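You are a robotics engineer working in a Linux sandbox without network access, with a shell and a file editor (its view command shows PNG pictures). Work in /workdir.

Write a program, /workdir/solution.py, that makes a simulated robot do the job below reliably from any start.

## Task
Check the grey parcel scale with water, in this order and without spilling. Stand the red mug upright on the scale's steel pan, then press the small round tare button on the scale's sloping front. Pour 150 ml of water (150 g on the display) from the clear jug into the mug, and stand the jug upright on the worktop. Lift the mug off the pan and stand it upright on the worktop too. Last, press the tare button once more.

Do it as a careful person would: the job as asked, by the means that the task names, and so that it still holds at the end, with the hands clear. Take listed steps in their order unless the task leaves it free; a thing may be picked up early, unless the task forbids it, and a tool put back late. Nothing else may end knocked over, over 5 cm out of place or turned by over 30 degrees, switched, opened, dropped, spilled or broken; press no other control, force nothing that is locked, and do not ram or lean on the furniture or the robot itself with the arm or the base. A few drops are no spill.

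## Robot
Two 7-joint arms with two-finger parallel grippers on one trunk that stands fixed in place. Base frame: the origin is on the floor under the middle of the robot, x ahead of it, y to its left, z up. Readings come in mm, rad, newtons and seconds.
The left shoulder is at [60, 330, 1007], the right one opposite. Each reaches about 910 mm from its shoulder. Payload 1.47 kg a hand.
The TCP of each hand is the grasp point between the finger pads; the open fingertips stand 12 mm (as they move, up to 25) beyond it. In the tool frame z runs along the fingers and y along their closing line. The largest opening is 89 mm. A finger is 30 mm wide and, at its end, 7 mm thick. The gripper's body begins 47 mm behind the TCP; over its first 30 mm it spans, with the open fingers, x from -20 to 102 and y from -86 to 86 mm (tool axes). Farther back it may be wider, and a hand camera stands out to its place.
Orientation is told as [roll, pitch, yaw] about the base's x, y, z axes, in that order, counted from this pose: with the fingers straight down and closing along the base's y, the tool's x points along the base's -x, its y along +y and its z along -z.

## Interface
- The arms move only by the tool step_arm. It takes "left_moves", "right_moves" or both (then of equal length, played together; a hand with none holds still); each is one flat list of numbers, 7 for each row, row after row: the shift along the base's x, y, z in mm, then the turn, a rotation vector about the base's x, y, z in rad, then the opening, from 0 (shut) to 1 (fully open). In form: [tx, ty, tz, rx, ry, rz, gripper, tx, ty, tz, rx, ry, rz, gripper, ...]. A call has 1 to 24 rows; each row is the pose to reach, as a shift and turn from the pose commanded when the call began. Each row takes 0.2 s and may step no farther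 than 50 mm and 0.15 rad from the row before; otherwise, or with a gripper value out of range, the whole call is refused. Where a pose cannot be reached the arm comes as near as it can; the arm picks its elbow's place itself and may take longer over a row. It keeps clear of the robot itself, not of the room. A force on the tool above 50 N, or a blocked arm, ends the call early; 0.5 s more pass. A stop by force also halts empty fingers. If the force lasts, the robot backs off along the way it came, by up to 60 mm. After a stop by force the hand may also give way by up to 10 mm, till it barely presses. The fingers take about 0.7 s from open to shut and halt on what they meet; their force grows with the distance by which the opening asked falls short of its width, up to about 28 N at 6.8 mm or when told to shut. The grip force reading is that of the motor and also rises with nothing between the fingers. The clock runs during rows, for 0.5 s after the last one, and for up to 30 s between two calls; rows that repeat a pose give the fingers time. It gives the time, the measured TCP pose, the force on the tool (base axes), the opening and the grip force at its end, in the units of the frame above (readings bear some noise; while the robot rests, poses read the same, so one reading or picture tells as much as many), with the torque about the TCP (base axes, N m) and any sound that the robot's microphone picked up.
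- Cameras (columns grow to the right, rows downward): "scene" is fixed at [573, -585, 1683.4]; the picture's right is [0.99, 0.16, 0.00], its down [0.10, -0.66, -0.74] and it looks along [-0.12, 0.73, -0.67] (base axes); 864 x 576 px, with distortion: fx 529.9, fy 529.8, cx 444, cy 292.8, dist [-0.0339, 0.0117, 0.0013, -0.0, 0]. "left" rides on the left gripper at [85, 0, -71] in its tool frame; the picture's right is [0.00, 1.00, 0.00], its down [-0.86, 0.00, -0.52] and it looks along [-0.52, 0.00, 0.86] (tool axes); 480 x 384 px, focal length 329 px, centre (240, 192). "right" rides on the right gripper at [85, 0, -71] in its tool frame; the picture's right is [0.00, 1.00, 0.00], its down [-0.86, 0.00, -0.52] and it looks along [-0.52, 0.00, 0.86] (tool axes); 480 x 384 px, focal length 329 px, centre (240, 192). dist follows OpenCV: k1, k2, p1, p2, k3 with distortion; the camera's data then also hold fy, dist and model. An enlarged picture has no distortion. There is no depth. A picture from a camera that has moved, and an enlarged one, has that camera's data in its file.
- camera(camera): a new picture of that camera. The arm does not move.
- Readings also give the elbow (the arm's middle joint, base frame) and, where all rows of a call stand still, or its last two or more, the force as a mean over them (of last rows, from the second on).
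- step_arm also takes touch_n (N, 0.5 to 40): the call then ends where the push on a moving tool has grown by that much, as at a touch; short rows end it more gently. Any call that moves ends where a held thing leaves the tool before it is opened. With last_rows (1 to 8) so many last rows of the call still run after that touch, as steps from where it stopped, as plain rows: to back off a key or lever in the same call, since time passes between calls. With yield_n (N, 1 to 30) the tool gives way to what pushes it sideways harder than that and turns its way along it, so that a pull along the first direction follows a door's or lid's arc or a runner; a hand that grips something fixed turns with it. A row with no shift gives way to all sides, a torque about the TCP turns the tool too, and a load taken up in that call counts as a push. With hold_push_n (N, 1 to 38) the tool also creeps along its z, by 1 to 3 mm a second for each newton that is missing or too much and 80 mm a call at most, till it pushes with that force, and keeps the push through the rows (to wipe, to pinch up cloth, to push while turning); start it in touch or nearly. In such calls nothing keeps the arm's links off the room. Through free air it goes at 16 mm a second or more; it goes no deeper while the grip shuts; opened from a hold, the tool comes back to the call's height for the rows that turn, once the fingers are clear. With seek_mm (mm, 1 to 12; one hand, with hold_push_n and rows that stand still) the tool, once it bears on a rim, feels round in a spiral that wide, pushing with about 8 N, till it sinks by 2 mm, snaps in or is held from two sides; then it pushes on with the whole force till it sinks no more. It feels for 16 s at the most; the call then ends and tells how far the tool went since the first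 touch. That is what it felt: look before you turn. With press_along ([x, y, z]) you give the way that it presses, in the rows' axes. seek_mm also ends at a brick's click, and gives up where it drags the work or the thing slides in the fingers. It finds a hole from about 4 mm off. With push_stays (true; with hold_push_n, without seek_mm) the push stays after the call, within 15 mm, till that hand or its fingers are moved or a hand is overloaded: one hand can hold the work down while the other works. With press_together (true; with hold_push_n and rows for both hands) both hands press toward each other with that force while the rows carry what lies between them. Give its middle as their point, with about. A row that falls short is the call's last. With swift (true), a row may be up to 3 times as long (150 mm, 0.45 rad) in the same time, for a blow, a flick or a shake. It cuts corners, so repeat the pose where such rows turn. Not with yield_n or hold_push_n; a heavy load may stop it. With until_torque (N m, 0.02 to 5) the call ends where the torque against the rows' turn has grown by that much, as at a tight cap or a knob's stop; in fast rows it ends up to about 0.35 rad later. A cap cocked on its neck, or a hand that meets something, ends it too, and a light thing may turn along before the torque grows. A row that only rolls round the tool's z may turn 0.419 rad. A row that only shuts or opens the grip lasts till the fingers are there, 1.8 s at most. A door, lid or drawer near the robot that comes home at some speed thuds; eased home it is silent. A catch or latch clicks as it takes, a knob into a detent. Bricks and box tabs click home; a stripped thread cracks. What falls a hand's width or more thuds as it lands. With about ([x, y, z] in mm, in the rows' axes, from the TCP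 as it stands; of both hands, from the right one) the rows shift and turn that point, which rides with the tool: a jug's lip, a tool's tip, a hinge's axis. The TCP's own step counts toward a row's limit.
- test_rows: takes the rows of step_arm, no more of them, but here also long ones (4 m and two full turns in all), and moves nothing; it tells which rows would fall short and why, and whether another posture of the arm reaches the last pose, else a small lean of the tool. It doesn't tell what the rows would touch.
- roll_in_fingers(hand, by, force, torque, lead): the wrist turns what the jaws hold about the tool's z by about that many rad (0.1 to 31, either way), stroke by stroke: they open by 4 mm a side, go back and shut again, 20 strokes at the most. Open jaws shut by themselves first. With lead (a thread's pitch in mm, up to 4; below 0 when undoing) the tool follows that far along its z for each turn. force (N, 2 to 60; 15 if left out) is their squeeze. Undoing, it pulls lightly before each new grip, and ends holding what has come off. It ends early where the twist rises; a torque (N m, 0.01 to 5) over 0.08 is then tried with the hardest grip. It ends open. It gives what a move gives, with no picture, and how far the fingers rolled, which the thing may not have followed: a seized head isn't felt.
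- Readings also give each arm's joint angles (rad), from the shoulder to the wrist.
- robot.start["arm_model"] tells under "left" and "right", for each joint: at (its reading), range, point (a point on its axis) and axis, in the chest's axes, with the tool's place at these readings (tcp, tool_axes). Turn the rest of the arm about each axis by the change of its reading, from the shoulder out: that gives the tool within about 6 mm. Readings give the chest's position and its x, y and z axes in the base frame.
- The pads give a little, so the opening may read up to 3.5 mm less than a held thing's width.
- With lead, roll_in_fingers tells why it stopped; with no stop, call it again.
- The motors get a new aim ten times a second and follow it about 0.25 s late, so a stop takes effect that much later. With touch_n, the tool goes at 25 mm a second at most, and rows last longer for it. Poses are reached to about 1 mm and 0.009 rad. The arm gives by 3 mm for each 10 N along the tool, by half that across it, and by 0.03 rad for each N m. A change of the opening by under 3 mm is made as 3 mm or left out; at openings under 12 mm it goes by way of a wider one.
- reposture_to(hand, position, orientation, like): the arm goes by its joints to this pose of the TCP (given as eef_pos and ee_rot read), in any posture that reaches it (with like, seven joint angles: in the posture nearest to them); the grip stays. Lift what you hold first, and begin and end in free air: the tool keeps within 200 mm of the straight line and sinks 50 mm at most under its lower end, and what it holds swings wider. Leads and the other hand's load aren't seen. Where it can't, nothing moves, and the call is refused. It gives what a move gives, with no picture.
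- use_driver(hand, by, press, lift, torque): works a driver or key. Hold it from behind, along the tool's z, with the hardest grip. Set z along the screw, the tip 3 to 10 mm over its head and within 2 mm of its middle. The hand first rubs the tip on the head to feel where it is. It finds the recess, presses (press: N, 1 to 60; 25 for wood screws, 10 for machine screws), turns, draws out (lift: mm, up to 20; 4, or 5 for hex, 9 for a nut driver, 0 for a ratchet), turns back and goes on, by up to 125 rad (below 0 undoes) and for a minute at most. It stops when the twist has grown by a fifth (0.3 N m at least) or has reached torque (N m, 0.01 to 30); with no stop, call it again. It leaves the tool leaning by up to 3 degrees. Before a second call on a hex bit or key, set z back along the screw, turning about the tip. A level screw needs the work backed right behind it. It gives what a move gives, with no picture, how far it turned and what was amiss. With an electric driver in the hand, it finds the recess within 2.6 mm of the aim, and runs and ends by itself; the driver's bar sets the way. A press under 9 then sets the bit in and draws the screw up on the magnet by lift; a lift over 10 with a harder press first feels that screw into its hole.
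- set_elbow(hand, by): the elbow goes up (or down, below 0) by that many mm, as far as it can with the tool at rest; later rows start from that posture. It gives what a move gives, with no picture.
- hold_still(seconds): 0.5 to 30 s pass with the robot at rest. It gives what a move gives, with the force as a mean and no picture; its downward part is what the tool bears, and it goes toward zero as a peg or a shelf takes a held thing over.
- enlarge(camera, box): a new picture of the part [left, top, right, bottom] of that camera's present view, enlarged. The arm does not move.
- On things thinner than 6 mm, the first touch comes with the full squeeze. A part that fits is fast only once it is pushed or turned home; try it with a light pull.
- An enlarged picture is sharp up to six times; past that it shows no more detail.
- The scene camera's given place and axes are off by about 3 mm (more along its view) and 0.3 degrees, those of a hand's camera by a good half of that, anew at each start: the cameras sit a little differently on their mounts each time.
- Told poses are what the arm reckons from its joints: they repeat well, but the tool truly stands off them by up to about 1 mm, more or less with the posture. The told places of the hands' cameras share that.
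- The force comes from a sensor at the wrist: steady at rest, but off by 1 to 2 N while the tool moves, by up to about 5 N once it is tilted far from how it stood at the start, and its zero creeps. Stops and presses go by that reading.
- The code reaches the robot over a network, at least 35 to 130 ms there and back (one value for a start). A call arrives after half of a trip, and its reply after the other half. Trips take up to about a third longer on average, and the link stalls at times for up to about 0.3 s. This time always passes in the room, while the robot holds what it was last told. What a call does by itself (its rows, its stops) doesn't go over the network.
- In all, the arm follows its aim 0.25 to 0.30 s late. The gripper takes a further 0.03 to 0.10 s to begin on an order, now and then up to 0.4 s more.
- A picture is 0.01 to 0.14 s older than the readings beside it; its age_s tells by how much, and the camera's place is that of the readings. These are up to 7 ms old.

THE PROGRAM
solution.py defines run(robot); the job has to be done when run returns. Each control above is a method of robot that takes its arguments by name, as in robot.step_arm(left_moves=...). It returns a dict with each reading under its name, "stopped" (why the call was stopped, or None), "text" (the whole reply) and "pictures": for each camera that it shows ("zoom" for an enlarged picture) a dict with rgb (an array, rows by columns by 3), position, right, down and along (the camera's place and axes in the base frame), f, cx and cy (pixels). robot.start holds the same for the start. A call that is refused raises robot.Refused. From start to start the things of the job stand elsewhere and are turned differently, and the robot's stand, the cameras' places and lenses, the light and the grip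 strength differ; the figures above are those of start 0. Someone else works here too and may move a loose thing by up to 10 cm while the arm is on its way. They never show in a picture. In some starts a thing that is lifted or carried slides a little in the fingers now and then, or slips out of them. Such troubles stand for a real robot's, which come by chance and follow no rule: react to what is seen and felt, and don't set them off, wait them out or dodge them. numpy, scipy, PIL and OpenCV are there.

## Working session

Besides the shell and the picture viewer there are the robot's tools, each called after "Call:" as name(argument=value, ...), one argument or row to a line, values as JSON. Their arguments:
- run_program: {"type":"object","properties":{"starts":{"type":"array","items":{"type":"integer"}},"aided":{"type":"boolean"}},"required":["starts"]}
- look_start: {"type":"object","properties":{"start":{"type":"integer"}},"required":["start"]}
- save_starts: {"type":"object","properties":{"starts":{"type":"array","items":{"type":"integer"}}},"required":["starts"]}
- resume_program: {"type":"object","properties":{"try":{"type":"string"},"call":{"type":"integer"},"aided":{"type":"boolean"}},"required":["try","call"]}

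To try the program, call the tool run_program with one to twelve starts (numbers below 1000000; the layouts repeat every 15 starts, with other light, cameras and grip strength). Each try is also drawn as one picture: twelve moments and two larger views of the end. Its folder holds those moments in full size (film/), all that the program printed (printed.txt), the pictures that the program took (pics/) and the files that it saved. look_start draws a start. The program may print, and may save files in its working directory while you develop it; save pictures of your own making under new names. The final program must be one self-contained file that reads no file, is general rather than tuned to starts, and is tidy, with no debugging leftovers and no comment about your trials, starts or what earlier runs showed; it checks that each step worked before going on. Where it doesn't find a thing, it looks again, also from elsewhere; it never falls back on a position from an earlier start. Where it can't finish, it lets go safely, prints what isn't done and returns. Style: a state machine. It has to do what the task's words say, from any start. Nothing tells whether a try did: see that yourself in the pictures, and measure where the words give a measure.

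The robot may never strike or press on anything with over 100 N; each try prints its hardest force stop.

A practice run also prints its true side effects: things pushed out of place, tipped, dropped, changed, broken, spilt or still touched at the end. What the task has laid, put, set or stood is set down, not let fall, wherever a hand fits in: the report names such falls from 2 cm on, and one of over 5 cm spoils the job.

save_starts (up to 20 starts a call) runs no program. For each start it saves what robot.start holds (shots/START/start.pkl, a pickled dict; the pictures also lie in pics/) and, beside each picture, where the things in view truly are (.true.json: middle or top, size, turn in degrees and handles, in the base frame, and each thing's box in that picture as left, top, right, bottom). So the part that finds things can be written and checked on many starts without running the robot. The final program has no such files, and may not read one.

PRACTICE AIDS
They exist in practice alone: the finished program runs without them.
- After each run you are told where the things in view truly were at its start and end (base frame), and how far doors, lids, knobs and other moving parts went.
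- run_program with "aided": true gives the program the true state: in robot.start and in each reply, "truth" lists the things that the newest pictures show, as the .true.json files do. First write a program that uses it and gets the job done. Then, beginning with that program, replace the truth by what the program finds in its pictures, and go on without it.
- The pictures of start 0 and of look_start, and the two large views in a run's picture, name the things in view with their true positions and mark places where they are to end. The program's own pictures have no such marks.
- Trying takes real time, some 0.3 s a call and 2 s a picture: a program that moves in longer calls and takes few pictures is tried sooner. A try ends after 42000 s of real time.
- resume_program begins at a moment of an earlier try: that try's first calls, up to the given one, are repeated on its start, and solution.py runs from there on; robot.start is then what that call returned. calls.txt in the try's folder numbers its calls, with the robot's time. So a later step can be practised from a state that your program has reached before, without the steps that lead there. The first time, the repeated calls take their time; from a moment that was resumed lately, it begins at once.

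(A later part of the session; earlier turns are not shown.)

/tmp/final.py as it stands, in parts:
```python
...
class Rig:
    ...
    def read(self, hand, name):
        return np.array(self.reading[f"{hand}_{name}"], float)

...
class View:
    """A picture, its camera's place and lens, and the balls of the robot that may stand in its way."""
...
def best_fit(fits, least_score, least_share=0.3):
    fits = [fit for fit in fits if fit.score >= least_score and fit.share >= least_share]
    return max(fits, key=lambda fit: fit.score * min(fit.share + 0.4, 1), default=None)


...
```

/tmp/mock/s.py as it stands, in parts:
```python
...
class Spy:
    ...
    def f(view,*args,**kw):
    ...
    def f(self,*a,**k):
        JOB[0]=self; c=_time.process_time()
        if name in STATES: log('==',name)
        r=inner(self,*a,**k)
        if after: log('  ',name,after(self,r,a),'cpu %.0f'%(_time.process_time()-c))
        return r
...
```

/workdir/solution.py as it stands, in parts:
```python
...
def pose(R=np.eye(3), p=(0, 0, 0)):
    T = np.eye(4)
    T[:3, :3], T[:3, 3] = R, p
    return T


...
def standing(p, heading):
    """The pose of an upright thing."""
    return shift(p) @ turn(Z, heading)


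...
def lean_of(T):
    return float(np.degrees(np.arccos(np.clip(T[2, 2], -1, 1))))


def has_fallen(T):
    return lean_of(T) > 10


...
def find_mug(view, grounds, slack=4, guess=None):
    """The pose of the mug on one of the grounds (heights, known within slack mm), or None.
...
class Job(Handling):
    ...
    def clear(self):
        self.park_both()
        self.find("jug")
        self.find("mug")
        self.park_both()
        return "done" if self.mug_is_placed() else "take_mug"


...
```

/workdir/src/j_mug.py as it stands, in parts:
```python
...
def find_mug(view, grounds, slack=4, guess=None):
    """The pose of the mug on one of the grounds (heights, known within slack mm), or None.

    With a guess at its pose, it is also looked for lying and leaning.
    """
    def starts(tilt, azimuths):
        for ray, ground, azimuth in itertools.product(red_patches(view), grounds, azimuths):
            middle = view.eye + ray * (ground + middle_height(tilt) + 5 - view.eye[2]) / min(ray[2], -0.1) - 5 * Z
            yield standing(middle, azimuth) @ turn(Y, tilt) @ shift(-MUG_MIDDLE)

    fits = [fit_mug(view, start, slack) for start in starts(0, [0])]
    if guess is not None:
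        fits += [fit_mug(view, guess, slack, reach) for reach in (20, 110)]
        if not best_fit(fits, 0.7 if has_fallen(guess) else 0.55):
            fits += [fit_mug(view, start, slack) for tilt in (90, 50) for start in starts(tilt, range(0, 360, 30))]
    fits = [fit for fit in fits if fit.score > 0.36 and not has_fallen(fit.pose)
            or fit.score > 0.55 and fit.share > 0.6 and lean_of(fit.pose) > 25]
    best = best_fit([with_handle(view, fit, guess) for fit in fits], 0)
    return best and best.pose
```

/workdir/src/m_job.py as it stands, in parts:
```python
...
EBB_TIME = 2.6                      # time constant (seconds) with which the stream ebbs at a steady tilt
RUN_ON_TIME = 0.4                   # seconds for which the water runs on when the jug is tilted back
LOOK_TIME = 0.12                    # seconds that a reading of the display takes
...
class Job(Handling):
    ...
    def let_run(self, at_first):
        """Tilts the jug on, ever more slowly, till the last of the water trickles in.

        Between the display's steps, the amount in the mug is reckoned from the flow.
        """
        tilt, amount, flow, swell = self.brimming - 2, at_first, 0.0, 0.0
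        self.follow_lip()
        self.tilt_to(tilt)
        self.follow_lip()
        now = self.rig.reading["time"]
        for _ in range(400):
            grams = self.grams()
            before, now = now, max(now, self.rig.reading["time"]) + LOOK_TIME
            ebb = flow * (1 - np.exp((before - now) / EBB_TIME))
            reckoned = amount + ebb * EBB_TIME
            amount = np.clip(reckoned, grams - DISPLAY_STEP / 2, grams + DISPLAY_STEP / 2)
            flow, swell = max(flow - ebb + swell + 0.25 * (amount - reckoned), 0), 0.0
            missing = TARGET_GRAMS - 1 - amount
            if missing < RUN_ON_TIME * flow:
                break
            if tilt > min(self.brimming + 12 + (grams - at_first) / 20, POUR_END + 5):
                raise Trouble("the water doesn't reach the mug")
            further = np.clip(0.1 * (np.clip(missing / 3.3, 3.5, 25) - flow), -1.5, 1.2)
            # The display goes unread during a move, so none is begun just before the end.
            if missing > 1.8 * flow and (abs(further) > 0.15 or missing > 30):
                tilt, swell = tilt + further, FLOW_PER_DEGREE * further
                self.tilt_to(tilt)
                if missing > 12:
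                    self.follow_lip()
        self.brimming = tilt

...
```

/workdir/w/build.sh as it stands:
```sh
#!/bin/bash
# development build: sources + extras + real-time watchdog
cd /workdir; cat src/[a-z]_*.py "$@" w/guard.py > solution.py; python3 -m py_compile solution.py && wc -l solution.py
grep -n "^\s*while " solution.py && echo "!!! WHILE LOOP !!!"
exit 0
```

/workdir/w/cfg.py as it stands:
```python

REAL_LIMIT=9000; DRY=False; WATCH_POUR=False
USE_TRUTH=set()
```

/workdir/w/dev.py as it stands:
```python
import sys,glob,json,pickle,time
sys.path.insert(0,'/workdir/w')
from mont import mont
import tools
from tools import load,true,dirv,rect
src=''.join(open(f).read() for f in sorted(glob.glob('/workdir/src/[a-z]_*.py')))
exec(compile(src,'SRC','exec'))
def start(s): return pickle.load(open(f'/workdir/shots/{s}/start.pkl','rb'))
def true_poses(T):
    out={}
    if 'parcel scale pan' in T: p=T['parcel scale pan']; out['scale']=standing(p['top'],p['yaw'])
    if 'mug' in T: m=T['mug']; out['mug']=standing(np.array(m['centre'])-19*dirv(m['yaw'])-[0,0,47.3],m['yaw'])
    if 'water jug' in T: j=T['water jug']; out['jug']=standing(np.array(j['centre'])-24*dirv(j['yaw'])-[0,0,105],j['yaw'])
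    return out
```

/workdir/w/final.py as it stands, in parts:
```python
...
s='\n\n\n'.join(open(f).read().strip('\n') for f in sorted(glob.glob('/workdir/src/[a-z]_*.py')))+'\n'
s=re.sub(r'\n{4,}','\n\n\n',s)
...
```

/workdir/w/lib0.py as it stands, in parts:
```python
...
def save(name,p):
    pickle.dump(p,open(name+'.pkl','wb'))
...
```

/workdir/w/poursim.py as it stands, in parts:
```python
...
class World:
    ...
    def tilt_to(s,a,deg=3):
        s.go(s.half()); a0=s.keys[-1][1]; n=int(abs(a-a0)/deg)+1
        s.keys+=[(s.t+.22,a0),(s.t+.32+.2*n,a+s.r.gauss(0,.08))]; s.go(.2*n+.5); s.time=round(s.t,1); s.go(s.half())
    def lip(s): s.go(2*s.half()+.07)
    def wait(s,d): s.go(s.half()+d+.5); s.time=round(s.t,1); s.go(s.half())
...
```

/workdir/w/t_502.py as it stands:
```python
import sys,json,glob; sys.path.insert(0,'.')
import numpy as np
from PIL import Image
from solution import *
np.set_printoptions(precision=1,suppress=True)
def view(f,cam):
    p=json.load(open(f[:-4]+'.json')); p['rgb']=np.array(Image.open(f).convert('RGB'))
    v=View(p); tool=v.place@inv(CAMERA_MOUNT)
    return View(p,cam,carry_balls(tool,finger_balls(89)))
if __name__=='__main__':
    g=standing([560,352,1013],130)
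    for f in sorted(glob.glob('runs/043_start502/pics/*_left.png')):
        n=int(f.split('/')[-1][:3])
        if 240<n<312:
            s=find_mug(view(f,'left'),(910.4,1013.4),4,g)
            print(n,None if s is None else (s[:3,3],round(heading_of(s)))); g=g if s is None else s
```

View /workdir/w/b.png

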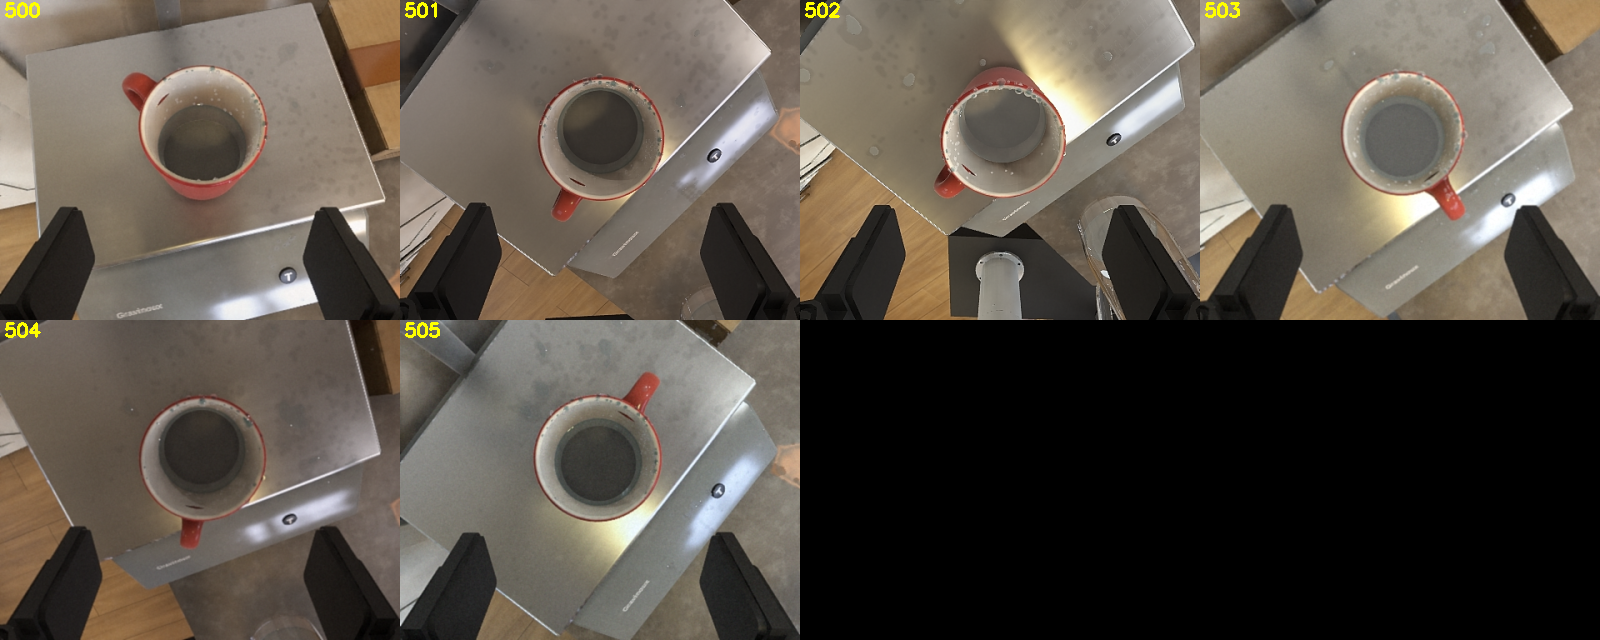

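```bash
cd /workdir; grep -n "lip = apply(mug" src_old/d_ways.py src_bak_0*/d_ways.py; grep -n "def best_fit" -A6 src/h_fit.py; cat > w/t_502b.py <<'E'
import sys,glob; sys.path.insert(0,'w'); sys.path.insert(0,'.')
from t_502 import *
import solution as S
seen=[]
real=S.fit_mug
def spy(*a,**k): f=real(*a,**k); seen.append(f); return f
S.fit_mug=spy
g=standing([554.5,351.5,1012.2],140)
for n in (245,247,260,273,286,299,311):
    seen.clear(); S.find_mug(view(f'runs/043_start502/pics/{n}_left.png','left'),(910.4,1013.4),4,g)
    up=sorted(((round(f.score,2),round(f.share,2),round(norm(f.pose[:3,3]-g[:3,3]))) for f in seen if not has_fallen(f.pose)),reverse=True)
    dn=sorted(((round(f.score,2),round(f.share,2),round(lean_of(f.pose))) for f in seen if has_fallen(f.pose)),reverse=True)[:3]
    print(n,'up',np.array(up).tolist(),'fallen',np.array(dn).tolist())
E
python3 w/t_502b.py; cat w/t_reg.py | head -40
```

```text
src_old/d_ways.py:86:    lip = apply(mug, MUG_HEIGHT * Z) + apply(turn(Z, heading), [9, 0, 22 + spare])
src_bak_028/d_ways.py:140:    lip = apply(mug, MUG_HEIGHT * Z) + apply(turn(Z, heading), [9, 0, 22 + spare])
src_bak_030/d_ways.py:141:    lip = apply(mug, MUG_HEIGHT * Z) + apply(turn(Z, heading), [9, 0, 22 + spare])
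src_bak_032/d_ways.py:141:    lip = apply(mug, MUG_HEIGHT * Z) + apply(turn(Z, heading), [9, 0, 22 + spare])
src_bak_035/d_ways.py:141:    lip = apply(mug, MUG_HEIGHT * Z) + apply(turn(Z, heading), [12, 0, 21 + spare])
src_bak_040/d_ways.py:142:    lip = apply(mug, MUG_HEIGHT * Z) + apply(turn(Z, heading), [12, 0, 21 + spare])
src_bak_043/d_ways.py:142:    lip = apply(mug, MUG_HEIGHT * Z) + apply(turn(Z, heading), [12, 0, 21 + spare])
93:def best_fit(fits, least_score, least_share=0.3):
94-    fits = [fit for fit in fits if fit.score >= least_score and fit.share >= least_share]
95-    return max(fits, key=lambda fit: fit.score * min(fit.share + 0.4, 1), default=None)
96-
97-
245 up [[0.57, 1.0, 0.0], [0.57, 1.0, 0.0], [0.57, 1.0, 0.0], [0.57, 1.0, 0.0], [0.14, 1.0, 102.0], [0.11, 1.0, 118.0], [0.05, 0.79, 75.0], [0.03, 0.69, 207.0]] fallen []
247 up [[0.48, 0.79, 2.0], [0.48, 0.79, 2.0], [0.48, 0.79, 2.0], [0.48, 0.79, 2.0], [0.48, 0.79, 2.0], [0.19, 1.0, 113.0], [0.09, 0.52, 205.0], [0.01, 0.38, 198.0]] fallen [[0.8, 0.54, 36.0], [0.79, 0.51, 72.0], [0.74, 0.5, 43.0]]
260 up [[0.5, 0.79, 2.0], [0.5, 0.79, 2.0], [0.49, 0.79, 2.0], [0.49, 0.79, 2.0], [0.49, 0.79, 2.0], [0.19, 1.0, 114.0], [0.11, 0.5, 205.0], [0.1, 0.52, 205.0]] fallen [[0.83, 0.5, 62.0], [0.79, 0.54, 44.0], [0.77, 0.51, 30.0]]
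273 up [[0.48, 0.79, 2.0], [0.48, 0.79, 2.0], [0.48, 0.79, 2.0], [0.48, 0.79, 2.0], [0.48, 0.79, 1.0], [0.18, 1.0, 112.0], [0.1, 0.52, 205.0], [0.02, 0.37, 198.0]] fallen [[0.79, 0.54, 43.0], [0.77, 0.52, 71.0], [0.73, 0.61, 60.0]]
286 up [[0.49, 0.79, 1.0], [0.48, 0.79, 2.0], [0.48, 0.79, 1.0], [0.48, 0.79, 1.0], [0.19, 1.0, 113.0], [0.11, 0.53, 210.0]] fallen [[0.8, 0.54, 41.0], [0.77, 0.5, 33.0], [0.75, 0.51, 70.0]]
299 up [[0.5, 0.79, 2.0], [0.5, 0.79, 1.0], [0.49, 0.79, 2.0], [0.49, 0.79, 1.0], [0.19, 1.0, 114.0], [0.09, 0.52, 204.0]] fallen [[0.81, 0.54, 44.0], [0.71, 0.54, 37.0], [0.7, 0.54, 65.0]]
311 up [[0.49, 0.79, 2.0], [0.49, 0.79, 2.0], [0.49, 0.79, 1.0], [0.49, 0.79, 1.0], [0.19, 1.0, 113.0], [0.11, 0.5, 206.0]] fallen [[0.79, 0.54, 39.0], [0.75, 0.49, 69.0], [0.67, 0.51, 35.0]]
import sys,os
code=open('/workdir/w/data.py').read().replace("open('/workdir/w/dev.py').read()","open('/workdir/w/dev.py').read().replace('/workdir/src/','/workdir/%s/')"%sys.argv[1])
exec(code)
E=[];none=0
for f in files('find_held_jug','02[2-8]*'):
    d=sample(f)
    if d['truth'] is None or 'water jug' not in d['fresh'] or not d.get('corrected'): continue
    r=find_held_jug(d['views'][0],*d['args'])
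    if r is None: none+=1
    else: E.append(norm(apply(r,LIP)-apply(d['truth'],LIP)))
print(sys.argv[1],'held',len(E),'none',none,np.percentile(E,[50,90,100]))
E=[];none=0
for f in files('find_jug','02[2-8]*'):
    d=sample(f); a=d['args']
    if d['truth'] is None or 'water jug' not in d['fresh'] or not d.get('corrected') or d['fresh']['water jug'].get('tilt',0)>3: continue
    if len(a)>1 and sys.argv[1]=='src': a=(a[0],a[1]==130)
    r=find_jug(d['views'][0],*a)
    if r is None: none+=1
    else: E.append((norm((r-d['truth'])[:3,3]),abs(wrap(heading_of(r)-heading_of(d['truth'])))))
print(sys.argv[1],'jug',len(E),'none',none,np.percentile(E,[50,90,99,100],0).T)
E=[];none=0
for f in files('find_mug','02[38]*'):
    d=sample(f); a=d['args']
    if d['truth'] is None or 'mug' not in d['fresh'] or not d.get('corrected') or d['fresh']['mug'].get('tilt',0)>3: continue
    r=find_mug(d['views'][0],*a)
    if r is None: none+=1
    else: E.append((norm((r-d['truth'])[:3,3]),abs(wrap(heading_of(r)-heading_of(d['truth'])))))
print(sys.argv[1],'mug',len(E),'none',none,np.percentile(E,[50,90,99,100],0).T)
E=[];none=0
for f in files('find_button','02[2-8]*'):
    d=sample(f); r=find_button(d['views'][0],*d['args'])
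    if r is None: none+=1
    elif d['truth'] is not None: E.append(norm(r-d['truth']))
print(sys.argv[1],'button',len(E),'none',none,np.percentile(E,[50,90,100]))
```

```bash
cd /workdir; python3 - <<'E'
import glob,numpy as np
from PIL import Image,ImageDraw
def jugpics(run):
    out=[]
    for f in sorted(glob.glob(f'runs/{run}/pics/*_zoom.png')):
        a=np.array(Image.open(f).convert('RGB')).astype(int); h,w=a.shape[:2]
        c=a[h//3:2*h//3,w//3:2*w//3]
        if (c.sum(2)<120).mean()<0.15 and 100<int(f.split('/')[-1][:3])<200 and w>800: out.append(f)
    return out
W=Image.new('RGB',(1800,1200))
for r,run in enumerate(('043_start502','043_start501')):
    for i,f in enumerate(jugpics(run)[-12:]):
        im=Image.open(f).convert('RGB').crop((330,276,630,576)); ImageDraw.Draw(im).text((3,3),f[14:17]+' '+f[-12:-9],fill=(255,255,0))
        W.paste(im,(i%6*300,(2*r+i//6)*300))
W.save('w/a.png')
E
cat w/data.py | head -30; cat w/t_lie4.py | head -30
```

```text
exec(open('/workdir/w/dev.py').read())
np.set_printoptions(precision=1,suppress=True,linewidth=220)
def unpack(d):
    v=View.__new__(View); v.__dict__.update(d); v.rgb=cv2.imdecode(d['rgb'],1); v.layers={}; return v
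def sample(f):
    d=pickle.load(open(f,'rb')); d['views']=[unpack(v) for v in d['views']]; d['tag']=f.split('/')[-2].replace('_start','s')+'/'+f.split('/')[-1][1:4]; return d
def files(name,runs='0[1-9]*'): return sorted(glob.glob(f'/workdir/runs/{runs}/v???_{name}.pkl'))
def draw(v,P,col=(0,255,0),im=None,k=1):
    im=cv2.resize(v.rgb[:,:,::-1],None,fx=k,fy=k,interpolation=cv2.INTER_CUBIC) if im is None else im
    for u in v.project(np.reshape(P,(-1,3))):
        if np.all(np.abs(u)<5000): cv2.circle(im,tuple(int(round(a)) for a in (u*k-.5)*16),14,col,-1,cv2.LINE_AA,4)
    return im
def fit(im,h=256):
    return cv2.resize(im,(int(im.shape[1]*h/im.shape[0]),h),interpolation=cv2.INTER_AREA)
def label(im,t): cv2.putText(im,t,(3,12),0,.42,(0,0,0),3); cv2.putText(im,t,(3,12),0,.42,(0,255,255)); return im
_ME={}
def calibrate(d):
    if d.get('corrected'): return d
    s=int(d['tag'].split('s')[1].split('/')[0])
    for v in d['views']:
        if v.camera in HANDS:
            if (s,v.camera) not in _ME: _ME[s,v.camera]=mount_error(start(s)['pictures'][v.camera])
            v.place=v.place@inv(CAMERA_MOUNT)@shift(-_ME[s,v.camera])@CAMERA_MOUNT
    return d
def layout(s):
    d=json.load(open(f'/workdir/shots/{s}/pics/000_scene.true.json')); d=d if isinstance(d,list) else d['things']
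    d={t['name']:t for t in d}; P=true_poses(d); P['button']=np.array(d['parcel scale tare button']['handles'][0]) if 'parcel scale tare button' in d else None
    if s%15==4 and 'scale' in P: P['scale']=P['scale']@turn(Y,-2.85)
    return P
def start_of(d): return int(d['tag'].split('s')[1].split('/')[0])
src_=open('/workdir/w/t_lie2.py').read(); exec(src_[:src_.index("if __name__")])
def upto(ways,n): return [Way(dict(list(w.legs.items())[:n]),w.cost) for w in ways]
for s,i in eval(sys.argv[1]):
    job=make(s); S=job.scale; t=time.process_time()
    if i=='r': d=sample('/workdir/runs/035_start306/v014_find_mug.pkl'); T=find_mug(d['views'][0],*d['args'])
    else: T=list(cases(job,s,8))[i][0]
    job.things['mug']=T; out=[]; J=job.things['jug']
    R=job.ranked; job.ranked=lambda h,w:w
    W=job.plan_jug_shifting('left')
    print(s,i,len(W),[(h,[len(R(h,upto(W,n))) for n in range(1,7)]) for h in HANDS],flush=True)
```

View /workdir/w/a.png

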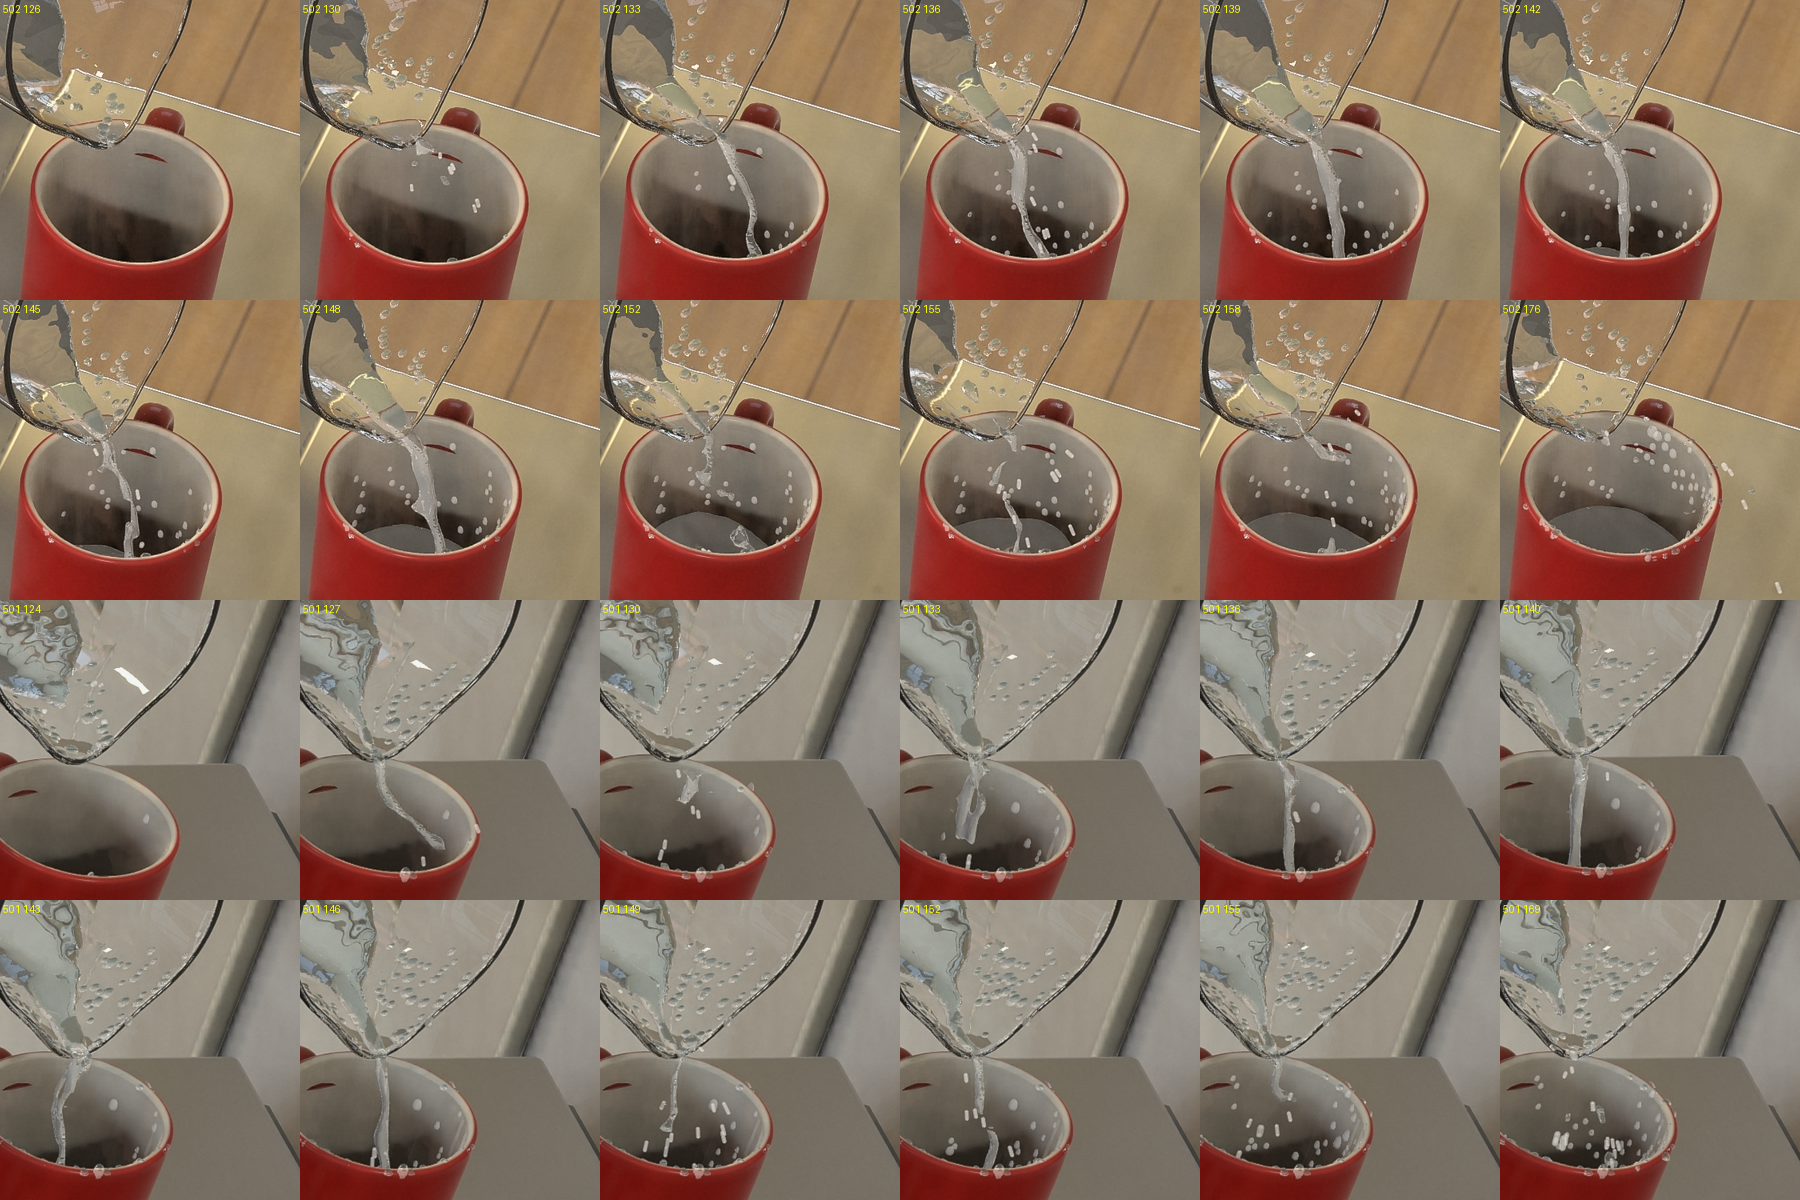

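```bash
cd /workdir; cat > w/poursim5.py <<'E'
import sys; sys.path.insert(0,'w')
from poursim import *
from multiprocessing import Pool
def make3(be=.25,run=.4,short=1,guard=1.8,floor=3.5,div=3.3,top=25,lip=12):
    def new(w,brim):
        tilt=brim-2; w.tilt_to(tilt); w.lip(); amount,flow,swell=5*round(w.m/5),0.,0; now=w.time
        for _ in range(400):
            grams=w.grams(); before,now=now,max(now,w.time)+.12
            ebb=flow*(1-math.exp((before-now)/2.6)); exp=amount+ebb*2.6
            amount=min(max(exp,grams-2.5),grams+2.5); flow,swell=max(flow-ebb+swell+be*(amount-exp),0),0
            missing=150-short-amount
            if missing<run*flow: break
            more=min(max(.1*(min(max(missing/div,floor),top)-flow),-1.5),1.2)
            if missing>guard*flow and (abs(more)>.15 or missing>30):
                tilt+=more; w.tilt_to(tilt); swell=9*more
                if missing>lip: w.lip()
        return tilt
    return new
def run(ctl,seed):
    w=World(seed); brim=0
    for n in range(6):
        if w.grams()>=150: break
        brim=ctl(w,brim); w.tilt_to(-18,4); w.wait(1)
    return w.m,n,w.looks,sum(.02 for m,q in w.h if .7<q<7 and m>60)
def job(kw):
    R=np.array([run(old if kw is None else make3(**kw),s) for s in range(700)]); m=R[:,0]
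    return (m>=152.5).mean()*100,(R[:,1]>1).mean()*100,m.mean(),m.std(),R[:,2].mean(),R[:,3].mean(),kw
import itertools
K=[None,{}]+[dict(div=d,floor=f,run=r,short=s,be=b,lip=20) for d,f,r,s,b in itertools.product((1.8,2.1,2.4,2.7),(5,6.5),(.3,.4,.5),(.5,1,1.5),(.15,.25))]
with Pool(2) as p: out=p.map(job,K)
for o in out[:2]+sorted(out[2:],key=lambda o:o[0]+o[1]/5+o[5]/1.5)[:14]: print('over %.1f topup %.1f mean %.1f sd %.2f looks %.0f trickle %.1f s'%o[:6],o[6])
E
time timeout 570 python3 w/poursim5.py
```

```text
over 3.1 topup 29.4 mean 149.6 sd 1.36 looks 30 trickle 2.6 s None
over 0.1 topup 0.0 mean 149.6 sd 0.79 looks 65 trickle 9.5 s {}
over 0.7 topup 5.3 mean 149.5 sd 1.05 looks 50 trickle 2.4 s {'div': 1.8, 'floor': 5, 'run': 0.3, 'short': 1, 'be': 0.15, 'lip': 20}
over 0.1 topup 2.9 mean 149.1 sd 0.85 looks 50 trickle 4.4 s {'div': 2.1, 'floor': 5, 'run': 0.3, 'short': 1.5, 'be': 0.15, 'lip': 20}
over 0.6 topup 0.4 mean 149.9 sd 0.89 looks 51 trickle 4.5 s {'div': 2.1, 'floor': 5, 'run': 0.3, 'short': 1, 'be': 0.15, 'lip': 20}
over 0.4 topup 2.0 mean 149.7 sd 0.96 looks 50 trickle 4.3 s {'div': 2.1, 'floor': 5, 'run': 0.5, 'short': 0.5, 'be': 0.15, 'lip': 20}
over 0.3 topup 3.1 mean 149.2 sd 0.87 looks 52 trickle 4.1 s {'div': 2.1, 'floor': 5, 'run': 0.3, 'short': 1.5, 'be': 0.25, 'lip': 20}
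over 1.1 topup 5.1 mean 149.5 sd 1.19 looks 53 trickle 2.3 s {'div': 1.8, 'floor': 6.5, 'run': 0.3, 'short': 1, 'be': 0.15, 'lip': 20}
over 0.4 topup 2.3 mean 149.4 sd 0.95 looks 53 trickle 4.3 s {'div': 2.1, 'floor': 5, 'run': 0.4, 'short': 1, 'be': 0.15, 'lip': 20}
over 0.9 topup 0.9 mean 149.8 sd 0.97 looks 48 trickle 4.1 s {'div': 2.1, 'floor': 6.5, 'run': 0.3, 'short': 1, 'be': 0.15, 'lip': 20}
over 0.7 topup 0.7 mean 150.1 sd 0.92 looks 50 trickle 4.4 s {'div': 2.1, 'floor': 5, 'run': 0.4, 'short': 0.5, 'be': 0.15, 'lip': 20}
over 1.1 topup 1.0 mean 149.8 sd 0.98 looks 44 trickle 3.8 s {'div': 2.1, 'floor': 6.5, 'run': 0.3, 'short': 1, 'be': 0.25, 'lip': 20}
over 0.3 topup 1.3 mean 149.4 sd 0.87 looks 50 trickle 5.2 s {'div': 2.4, 'floor': 5, 'run': 0.4, 'short': 1, 'be': 0.25, 'lip': 20}
over 0.3 topup 0.4 mean 149.9 sd 0.90 looks 51 trickle 5.5 s {'div': 2.4, 'floor': 5, 'run': 0.5, 'short': 0.5, 'be': 0.15, 'lip': 20}
over 1.1 topup 1.3 mean 150.0 sd 1.01 looks 47 trickle 4.0 s {'div': 2.1, 'floor': 6.5, 'run': 0.4, 'short': 0.5, 'be': 0.15, 'lip': 20}
over 1.1 topup 7.6 mean 149.5 sd 1.26 looks 52 trickle 2.2 s {'div': 1.8, 'floor': 6.5, 'run': 0.3, 'short': 1, 'be': 0.25, 'lip': 20}
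real	0m47.477s
user	1m31.625s
sys	0m0.052s
```

```bash
cd /workdir; python3 - <<'E'
p='src/j_mug.py'; s=open(p).read()
old='''        if not best_fit(fits, 0.7 if has_fallen(guess) else 0.55):
'''
new='''        in_place = [fit for fit in fits if not has_fallen(fit.pose) and norm((fit.pose - guess)[:3, 3]) < 6]
        if not best_fit(fits, 0.7 if has_fallen(guess) else 0.55) and not best_fit(in_place, 0.38):
'''
assert old in s; s=s.replace(old,new)
old="With a guess at its pose, it is also looked for lying and leaning."
assert old in s; s=s.replace(old,"With a guess at its pose, it is also looked for lying and leaning, unless it is seen to stand there.")
open(p,'w').write(s)
E
python3 w/final.py; cat > w/t_fallen_reg.py <<'E'
import sys,glob,pickle,importlib.util,numpy as np,cv2
from multiprocessing import Pool
def load(p,n):
    sp=importlib.util.spec_from_file_location(n,p); m=importlib.util.module_from_spec(sp); sp.loader.exec_module(m); return m
A,B=load('w/solution_final_043.py','A'),load('solution.py','B')
def go(f):
    d=pickle.load(open(f,'rb'))
    if len(d['args'])<3: return None
    out=[]
    for M in (A,B):
        v=M.View.__new__(M.View); v.__dict__.update(d['views'][0]); v.rgb=cv2.imdecode(v.rgb,1); v.layers={}
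        out.append(M.find_mug(v,*d['args']))
    a,b=out; t=d['fresh'].get('mug',{}).get('tilt')
    same=(a is None and b is None) or (a is not None and b is not None and np.abs(a-b)[:3,3].max()<4)
    return f,t,same,a is not None and A.has_fallen(a),b is not None and A.has_fallen(b)
fs=[]
for f in sorted(glob.glob('runs/0[23]*/v???_find_mug.pkl')):
    d=pickle.load(open(f,'rb'))
    if len(d['args'])==3 and np.shape(d['args'][2])==(4,4) and 'place' in d['views'][0] and d.get('fresh',{}).get('mug',{}).get('tilt',0)>20: fs.append(f)
print(len(fs),flush=True)
with Pool(2) as p: R=[r for r in p.map(go,fs[:90]) if r]
print('fallen samples',len(R),'same',sum(r[2] for r in R),'fallen old/new',sum(r[3] for r in R),sum(r[4] for r in R)); [print(r) for r in R if not r[2]]
E
OMP_NUM_THREADS=1 timeout 450 python3 w/t_fallen_reg.py; python3 w/t_502.py | tr '\n' ' '
```

```text
2108 lines; long: [] while: 0
unused local laid_mugs {'arm'}
undefined set()
49
fallen samples 49 same 49 fallen old/new 44 44
242 (array([ 554.5,  351.7, 1012.3]), -220) 245 (array([ 554.5,  351.3, 1012.2]), -220) 247 (array([ 554.5,  351.3, 1010.3]), -220) 250 (array([ 554. ,  351.9, 1011.5]), -220) 255 (array([ 554.5,  351.6, 1012.4]), -220) 258 (array([ 554.5,  351.4, 1012. ]), -220) 260 (array([ 554.5,  351.8, 1010.6]), -220) 263 (array([ 554.1,  352.1, 1011.1]), -220) 268 (array([ 554.3,  352.1, 1011.5]), -220) 271 (array([ 554.5,  351.3, 1012. ]), -220) 273 (array([ 554.8,  351.1, 1011. ]), -220) 275 (array([ 554.1,  351.7, 1011.5]), -220) 281 (array([ 554.8,  351.8, 1012.2]), -220) 284 (array([ 554.7,  351.5, 1012.2]), -220) 286 (array([ 554.7,  351.6, 1010.9]), -220) 288 (array([ 554.1,  352.2, 1011.8]), -220) 293 (array([ 554.1,  352. , 1011.8]), -220) 296 (array([ 554.5,  351.1, 1012.2]), -220)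 299 (array([ 554.5,  351.7, 1010.8]), -220) 301 (array([ 554.6,  352.5, 1012.1]), -220) 306 (array([ 554.2,  351.8, 1012.2]), -220) 309 (array([ 554.6,  351.5, 1012.1]), -220) 311 (array([ 554.4,  351.5, 1010.4]), -220) 
```

```bash
cd /workdir; python3 - <<'E'
def rep(p,*pairs):
    s=open(p).read()
    for a,b in pairs: assert s.count(a)==1,a; s=s.replace(a,b)
    open(p,'w').write(s)
rep('src/m_job.py',("RUN_ON_TIME = 0.4 ","RUN_ON_TIME = 0.35"),("0.25 * (amount - reckoned)","0.15 * (amount - reckoned)"),
    ("missing / 3.3, 3.5, 25","missing / 2.1, 5, 25"),("if missing > 12:","if missing > 20:"),
    ('''"""Tilts the jug on, ever more slowly, till the last of the water trickles in.
''','''"""Tilts the jug on, ever more slowly. Only the last grams trickle in, since a trickle scatters drops.
'''))
rep('src/d_ways.py',("[12, 0, 21 + spare]","[15, 0, 19 + spare]"))
E
python3 w/final.py; timeout 100 python3 w/poursim4.py | grep new; w/build.sh w/cfg.py w/shadow.py; timeout 470 w/mockall.sh; python3 w/final.py
```

```text
2108 lines; long: [] while: 0
unused local laid_mugs {'arm'}
undefined set()
new plain over 0.5% again 1.4% mean 149.6 sd 0.9 range 146.6 153.7 time 27 looks 52/306 peak 19/24
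new slide over 4.5% again 2.1% mean 149.8 sd 1.4 range 142.9 162.3 time 29 looks 55/829 peak 20/43
new topup over 0.0% again 50.9% mean 147.0 sd 1.9 range 143.0 152.2 time 61 looks 245/957 peak 1/7
2237 solution.py
0: rep 1 look lll | l1.7o89p60 l2.6o0p73 l1.4o44p14 l2.7o89p72 l2.8o0p85  | The display shows 150 g.;The last step is done.; 22 s, robot time 205;
1: rep 3 look rrr | l2.1o89p72 l1.8o0p73 l3.3o44p14 l2.6o89p72 l1.8o0p73  | The display shows 150 g.;The last step is done.; 22 s, robot time 230;
2: rep 4 look rlllrl | l3.2o89p72 l3.5o0p73 l3.1o44p14 l1.9o89p45 r3.7o0p57  | The display shows 150 g.;The last step is done.; 24 s, robot time 238;
3: rep 4 look rll | l3.2o89p72 r4.4o0p51 l3.5o44p14 l3.6o89p72 r4.7o0p51  | The display shows 150 g.;The last step is done.; 20 s, robot time 234;
4: rep 1 look rll | l1.4o89p60 l2.2o0p73 l1.3o44p14 l1.7o89p72 l2.4o0p67  | The display shows 150 g.;The last step is done.; 24 s, robot time 206;
5: rep 0 look rll | l1.5o89p45 l3.7o0p51 l1.6o44p14 l1.9o89p45 l4.5o0p51  | The display shows 150 g.;The last step is done.; 15 s, robot time 204;
6: rep 5 look llllrl | l1.5o89p72 l0.6o0p59 l3.1o44p23 l1.7o89p72 l0.9o0p59  | The display shows 150 g.;The last step is done.; 26 s, robot time 233;
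7: rep 1 look lll | l1.9o89p72 l3.4o0p69 l1.5o44p14 l1.7o89p84 l3.6o0p85  | The display shows 150 g.;The last step is done.; 22 s, robot time 203;
8: rep 5 look rrr | l2.0o89p72 l0.5o0p59 l3.3o44p32 l1.7o89p60 l0.6o0p59  | The display shows 150 g.;The last step is done.; 24 s, robot time 219;
9: rep 6 look rlllrl | l1.7o89p60 l1.7o0p67 l3.4o44p4 l2.8o89p72 l1.7o0p73  | The display shows 150 g.;The last step is done.; 25 s, robot time 245;
10: rep 5 look rrr | l1.4o89p60 l0.5o0p59 l3.3o44p32 l1.4o89p60 l0.5o0p59  | The display shows 150 g.;The last step is done.; 25 s, robot time 219;
11: rep 0 look rlllll | l1.4o89p60 l1.6o0p67 r1.6o44p4 l1.4o89p60 l1.6o0p67  | The display shows 150 g.;The last step is done.; 30 s, robot time 228;
12: rep 5 look rllNNNNNNN | l1.7o89p60 l0.4o0p59 l4.0o44p14 l1.8o89p45 l0.4o0p59  | The display shows 150 g.;The last step is done.; 24 s, robot time 214;
13: rep 2 look rll | l3.7o36p60 l3.0o0p73 l1.1o44p14 l3.6o36p60 l2.8o0p85  | The display shows 150 g.;The last step is done.; 72 s, robot time 204;
14: rep 1 look rlllrl | l3.7o36p60 l4.9o0p65 l1.0o44p14 l4.6o36p60 l5.2o0p65  | The display shows 150 g.;The last step is done.; 36 s, robot time 238;
2108 lines; long: [] while: 0
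unused local laid_mugs {'arm'}
undefined set()
```

View /workdir/runs/043_start500/film.png

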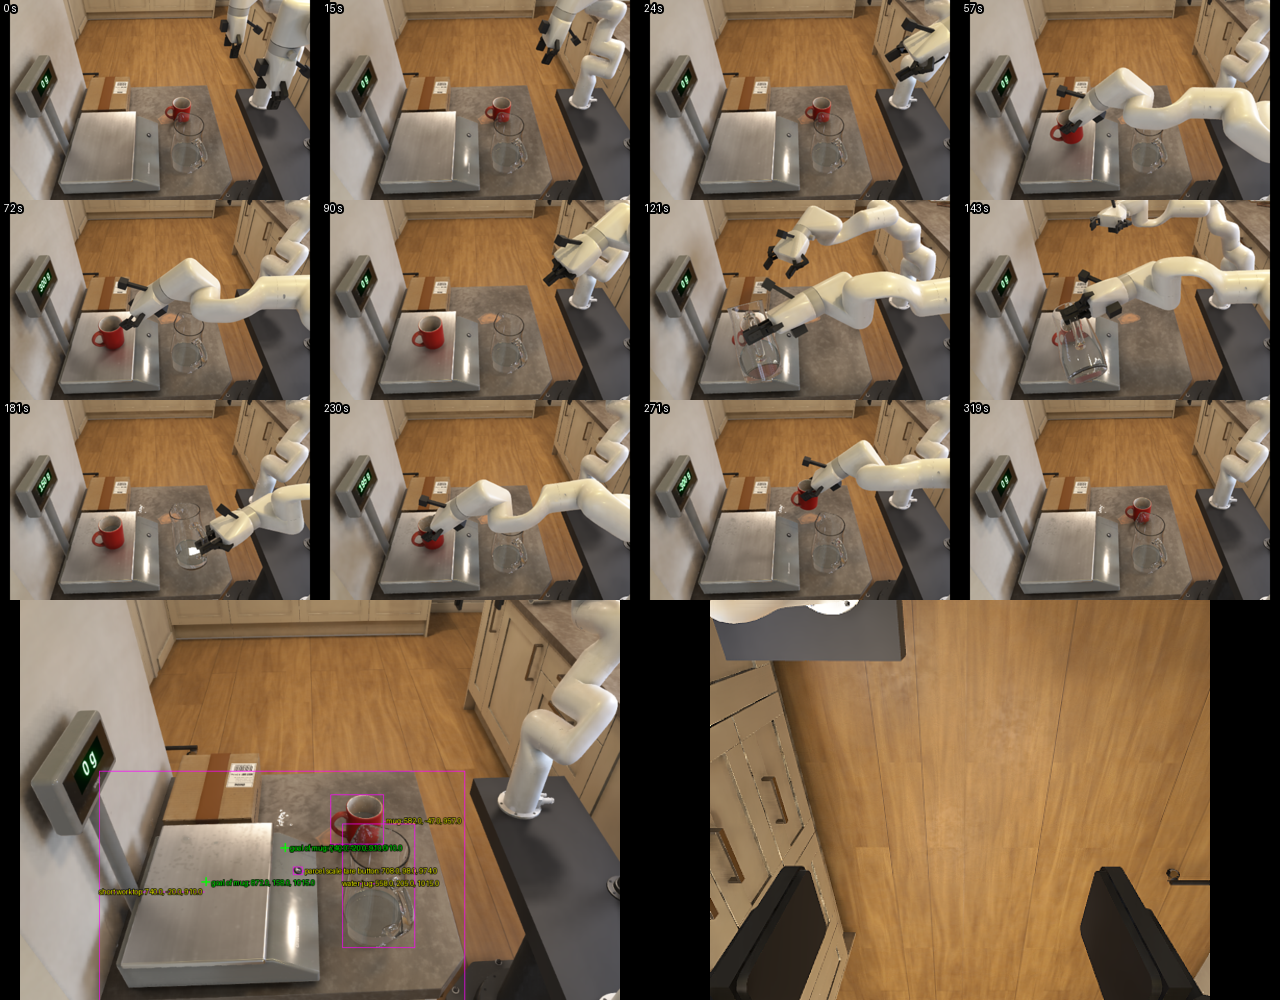

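```bash
cd /workdir; python3 - <<'E'
p='src/m_job.py'; s=open(p).read()
a="            if missing < RUN_ON_TIME * flow:\n"; assert s.count(a)==1
open(p,'w').write(s.replace(a,"            if grams > at_first and missing < RUN_ON_TIME * flow:\n"))
E
python3 w/final.py; timeout 200 python3 w/poursim4.py | grep new; sed -n '/^EMPTY_JUG/,/^HAND_ROOM/p;/    def let_run/,/    def stand_jug/p' solution.py; cp solution.py w/solution_final_044.py; rm -rf src_bak_044; cp -r src src_bak_044
```

```text
2108 lines; long: [] while: 0
unused local laid_mugs {'arm'}
undefined set()
new plain over 0.5% again 1.4% mean 149.6 sd 0.9 range 147.5 153.7 time 27 looks 51/227 peak 19/24
new slide over 4.5% again 2.1% mean 149.8 sd 1.4 range 147.5 162.3 time 29 looks 53/465 peak 20/43
new topup over 0.0% again 4.9% mean 148.7 sd 0.8 range 147.5 151.8 time 32 looks 173/531 peak 2/8
EMPTY_JUG_GRAMS = 890
WATER_HELD = ((0, 25, 75, 145, 235, 330, 440, 550, 790, 1160), (89, 86, 83, 80, 77, 74, 71, 68, 62, 50))  # ml at tilts
FLOW_PER_DEGREE = 9                 # grams a second by which a further degree of tilt swells the stream
EBB_TIME = 2.6                      # time constant (seconds) with which the stream ebbs at a steady tilt
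RUN_ON_TIME = 0.35                  # seconds for which the water runs on when the jug is tilted back
LOOK_TIME = 0.12                    # seconds that a reading of the display takes
DISPLAY_STEP = 5                    # grams
HAND_ROOM = 220                     # a jug that is nearer to the mug than this may be in the hand's way
    def let_run(self, at_first):
        """Tilts the jug on, ever more slowly. Only the last grams trickle in, since a trickle scatters drops.

        Between the display's steps, the amount in the mug is reckoned from the flow.
        """
        tilt, amount, flow, swell = self.brimming - 2, at_first, 0.0, 0.0
        self.follow_lip()
        self.tilt_to(tilt)
        self.follow_lip()
        now = self.rig.reading["time"]
        for _ in range(400):
            grams = self.grams()
            before, now = now, max(now, self.rig.reading["time"]) + LOOK_TIME
            ebb = flow * (1 - np.exp((before - now) / EBB_TIME))
            reckoned = amount + ebb * EBB_TIME
            amount = np.clip(reckoned, grams - DISPLAY_STEP / 2, grams + DISPLAY_STEP / 2)
            flow, swell = max(flow - ebb + swell + 0.15 * (amount - reckoned), 0), 0.0
            missing = TARGET_GRAMS - 1 - amount
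            if grams > at_first and missing < RUN_ON_TIME * flow:
                break
            if tilt > min(self.brimming + 12 + (grams - at_first) / 20, POUR_END + 5):
                raise Trouble("the water doesn't reach the mug")
            further = np.clip(0.1 * (np.clip(missing / 2.1, 5, 25) - flow), -1.5, 1.2)
            # The display goes unread during a move, so none is begun just before the end.
            if missing > 1.8 * flow and (abs(further) > 0.15 or missing > 30):
                tilt, swell = tilt + further, FLOW_PER_DEGREE * further
                self.tilt_to(tilt)
                if missing > 20:
                    self.follow_lip()
        self.brimming = tilt

    def pour(self):
        grams = self.grams()
        if grams >= TARGET_GRAMS:
            self.poured = True
            print(f"The display shows {grams} g" + (", which is too much." if grams > TARGET_GRAMS else "."))
            return "stand_jug"
        self.filled.add("mug")
        try:
            self.let_run(grams)
        finally:
            if self.load:
                self.tilt_to(58, 4)
        self.rig.wait(1)
        return "pour"

    def stand_jug(self):
```

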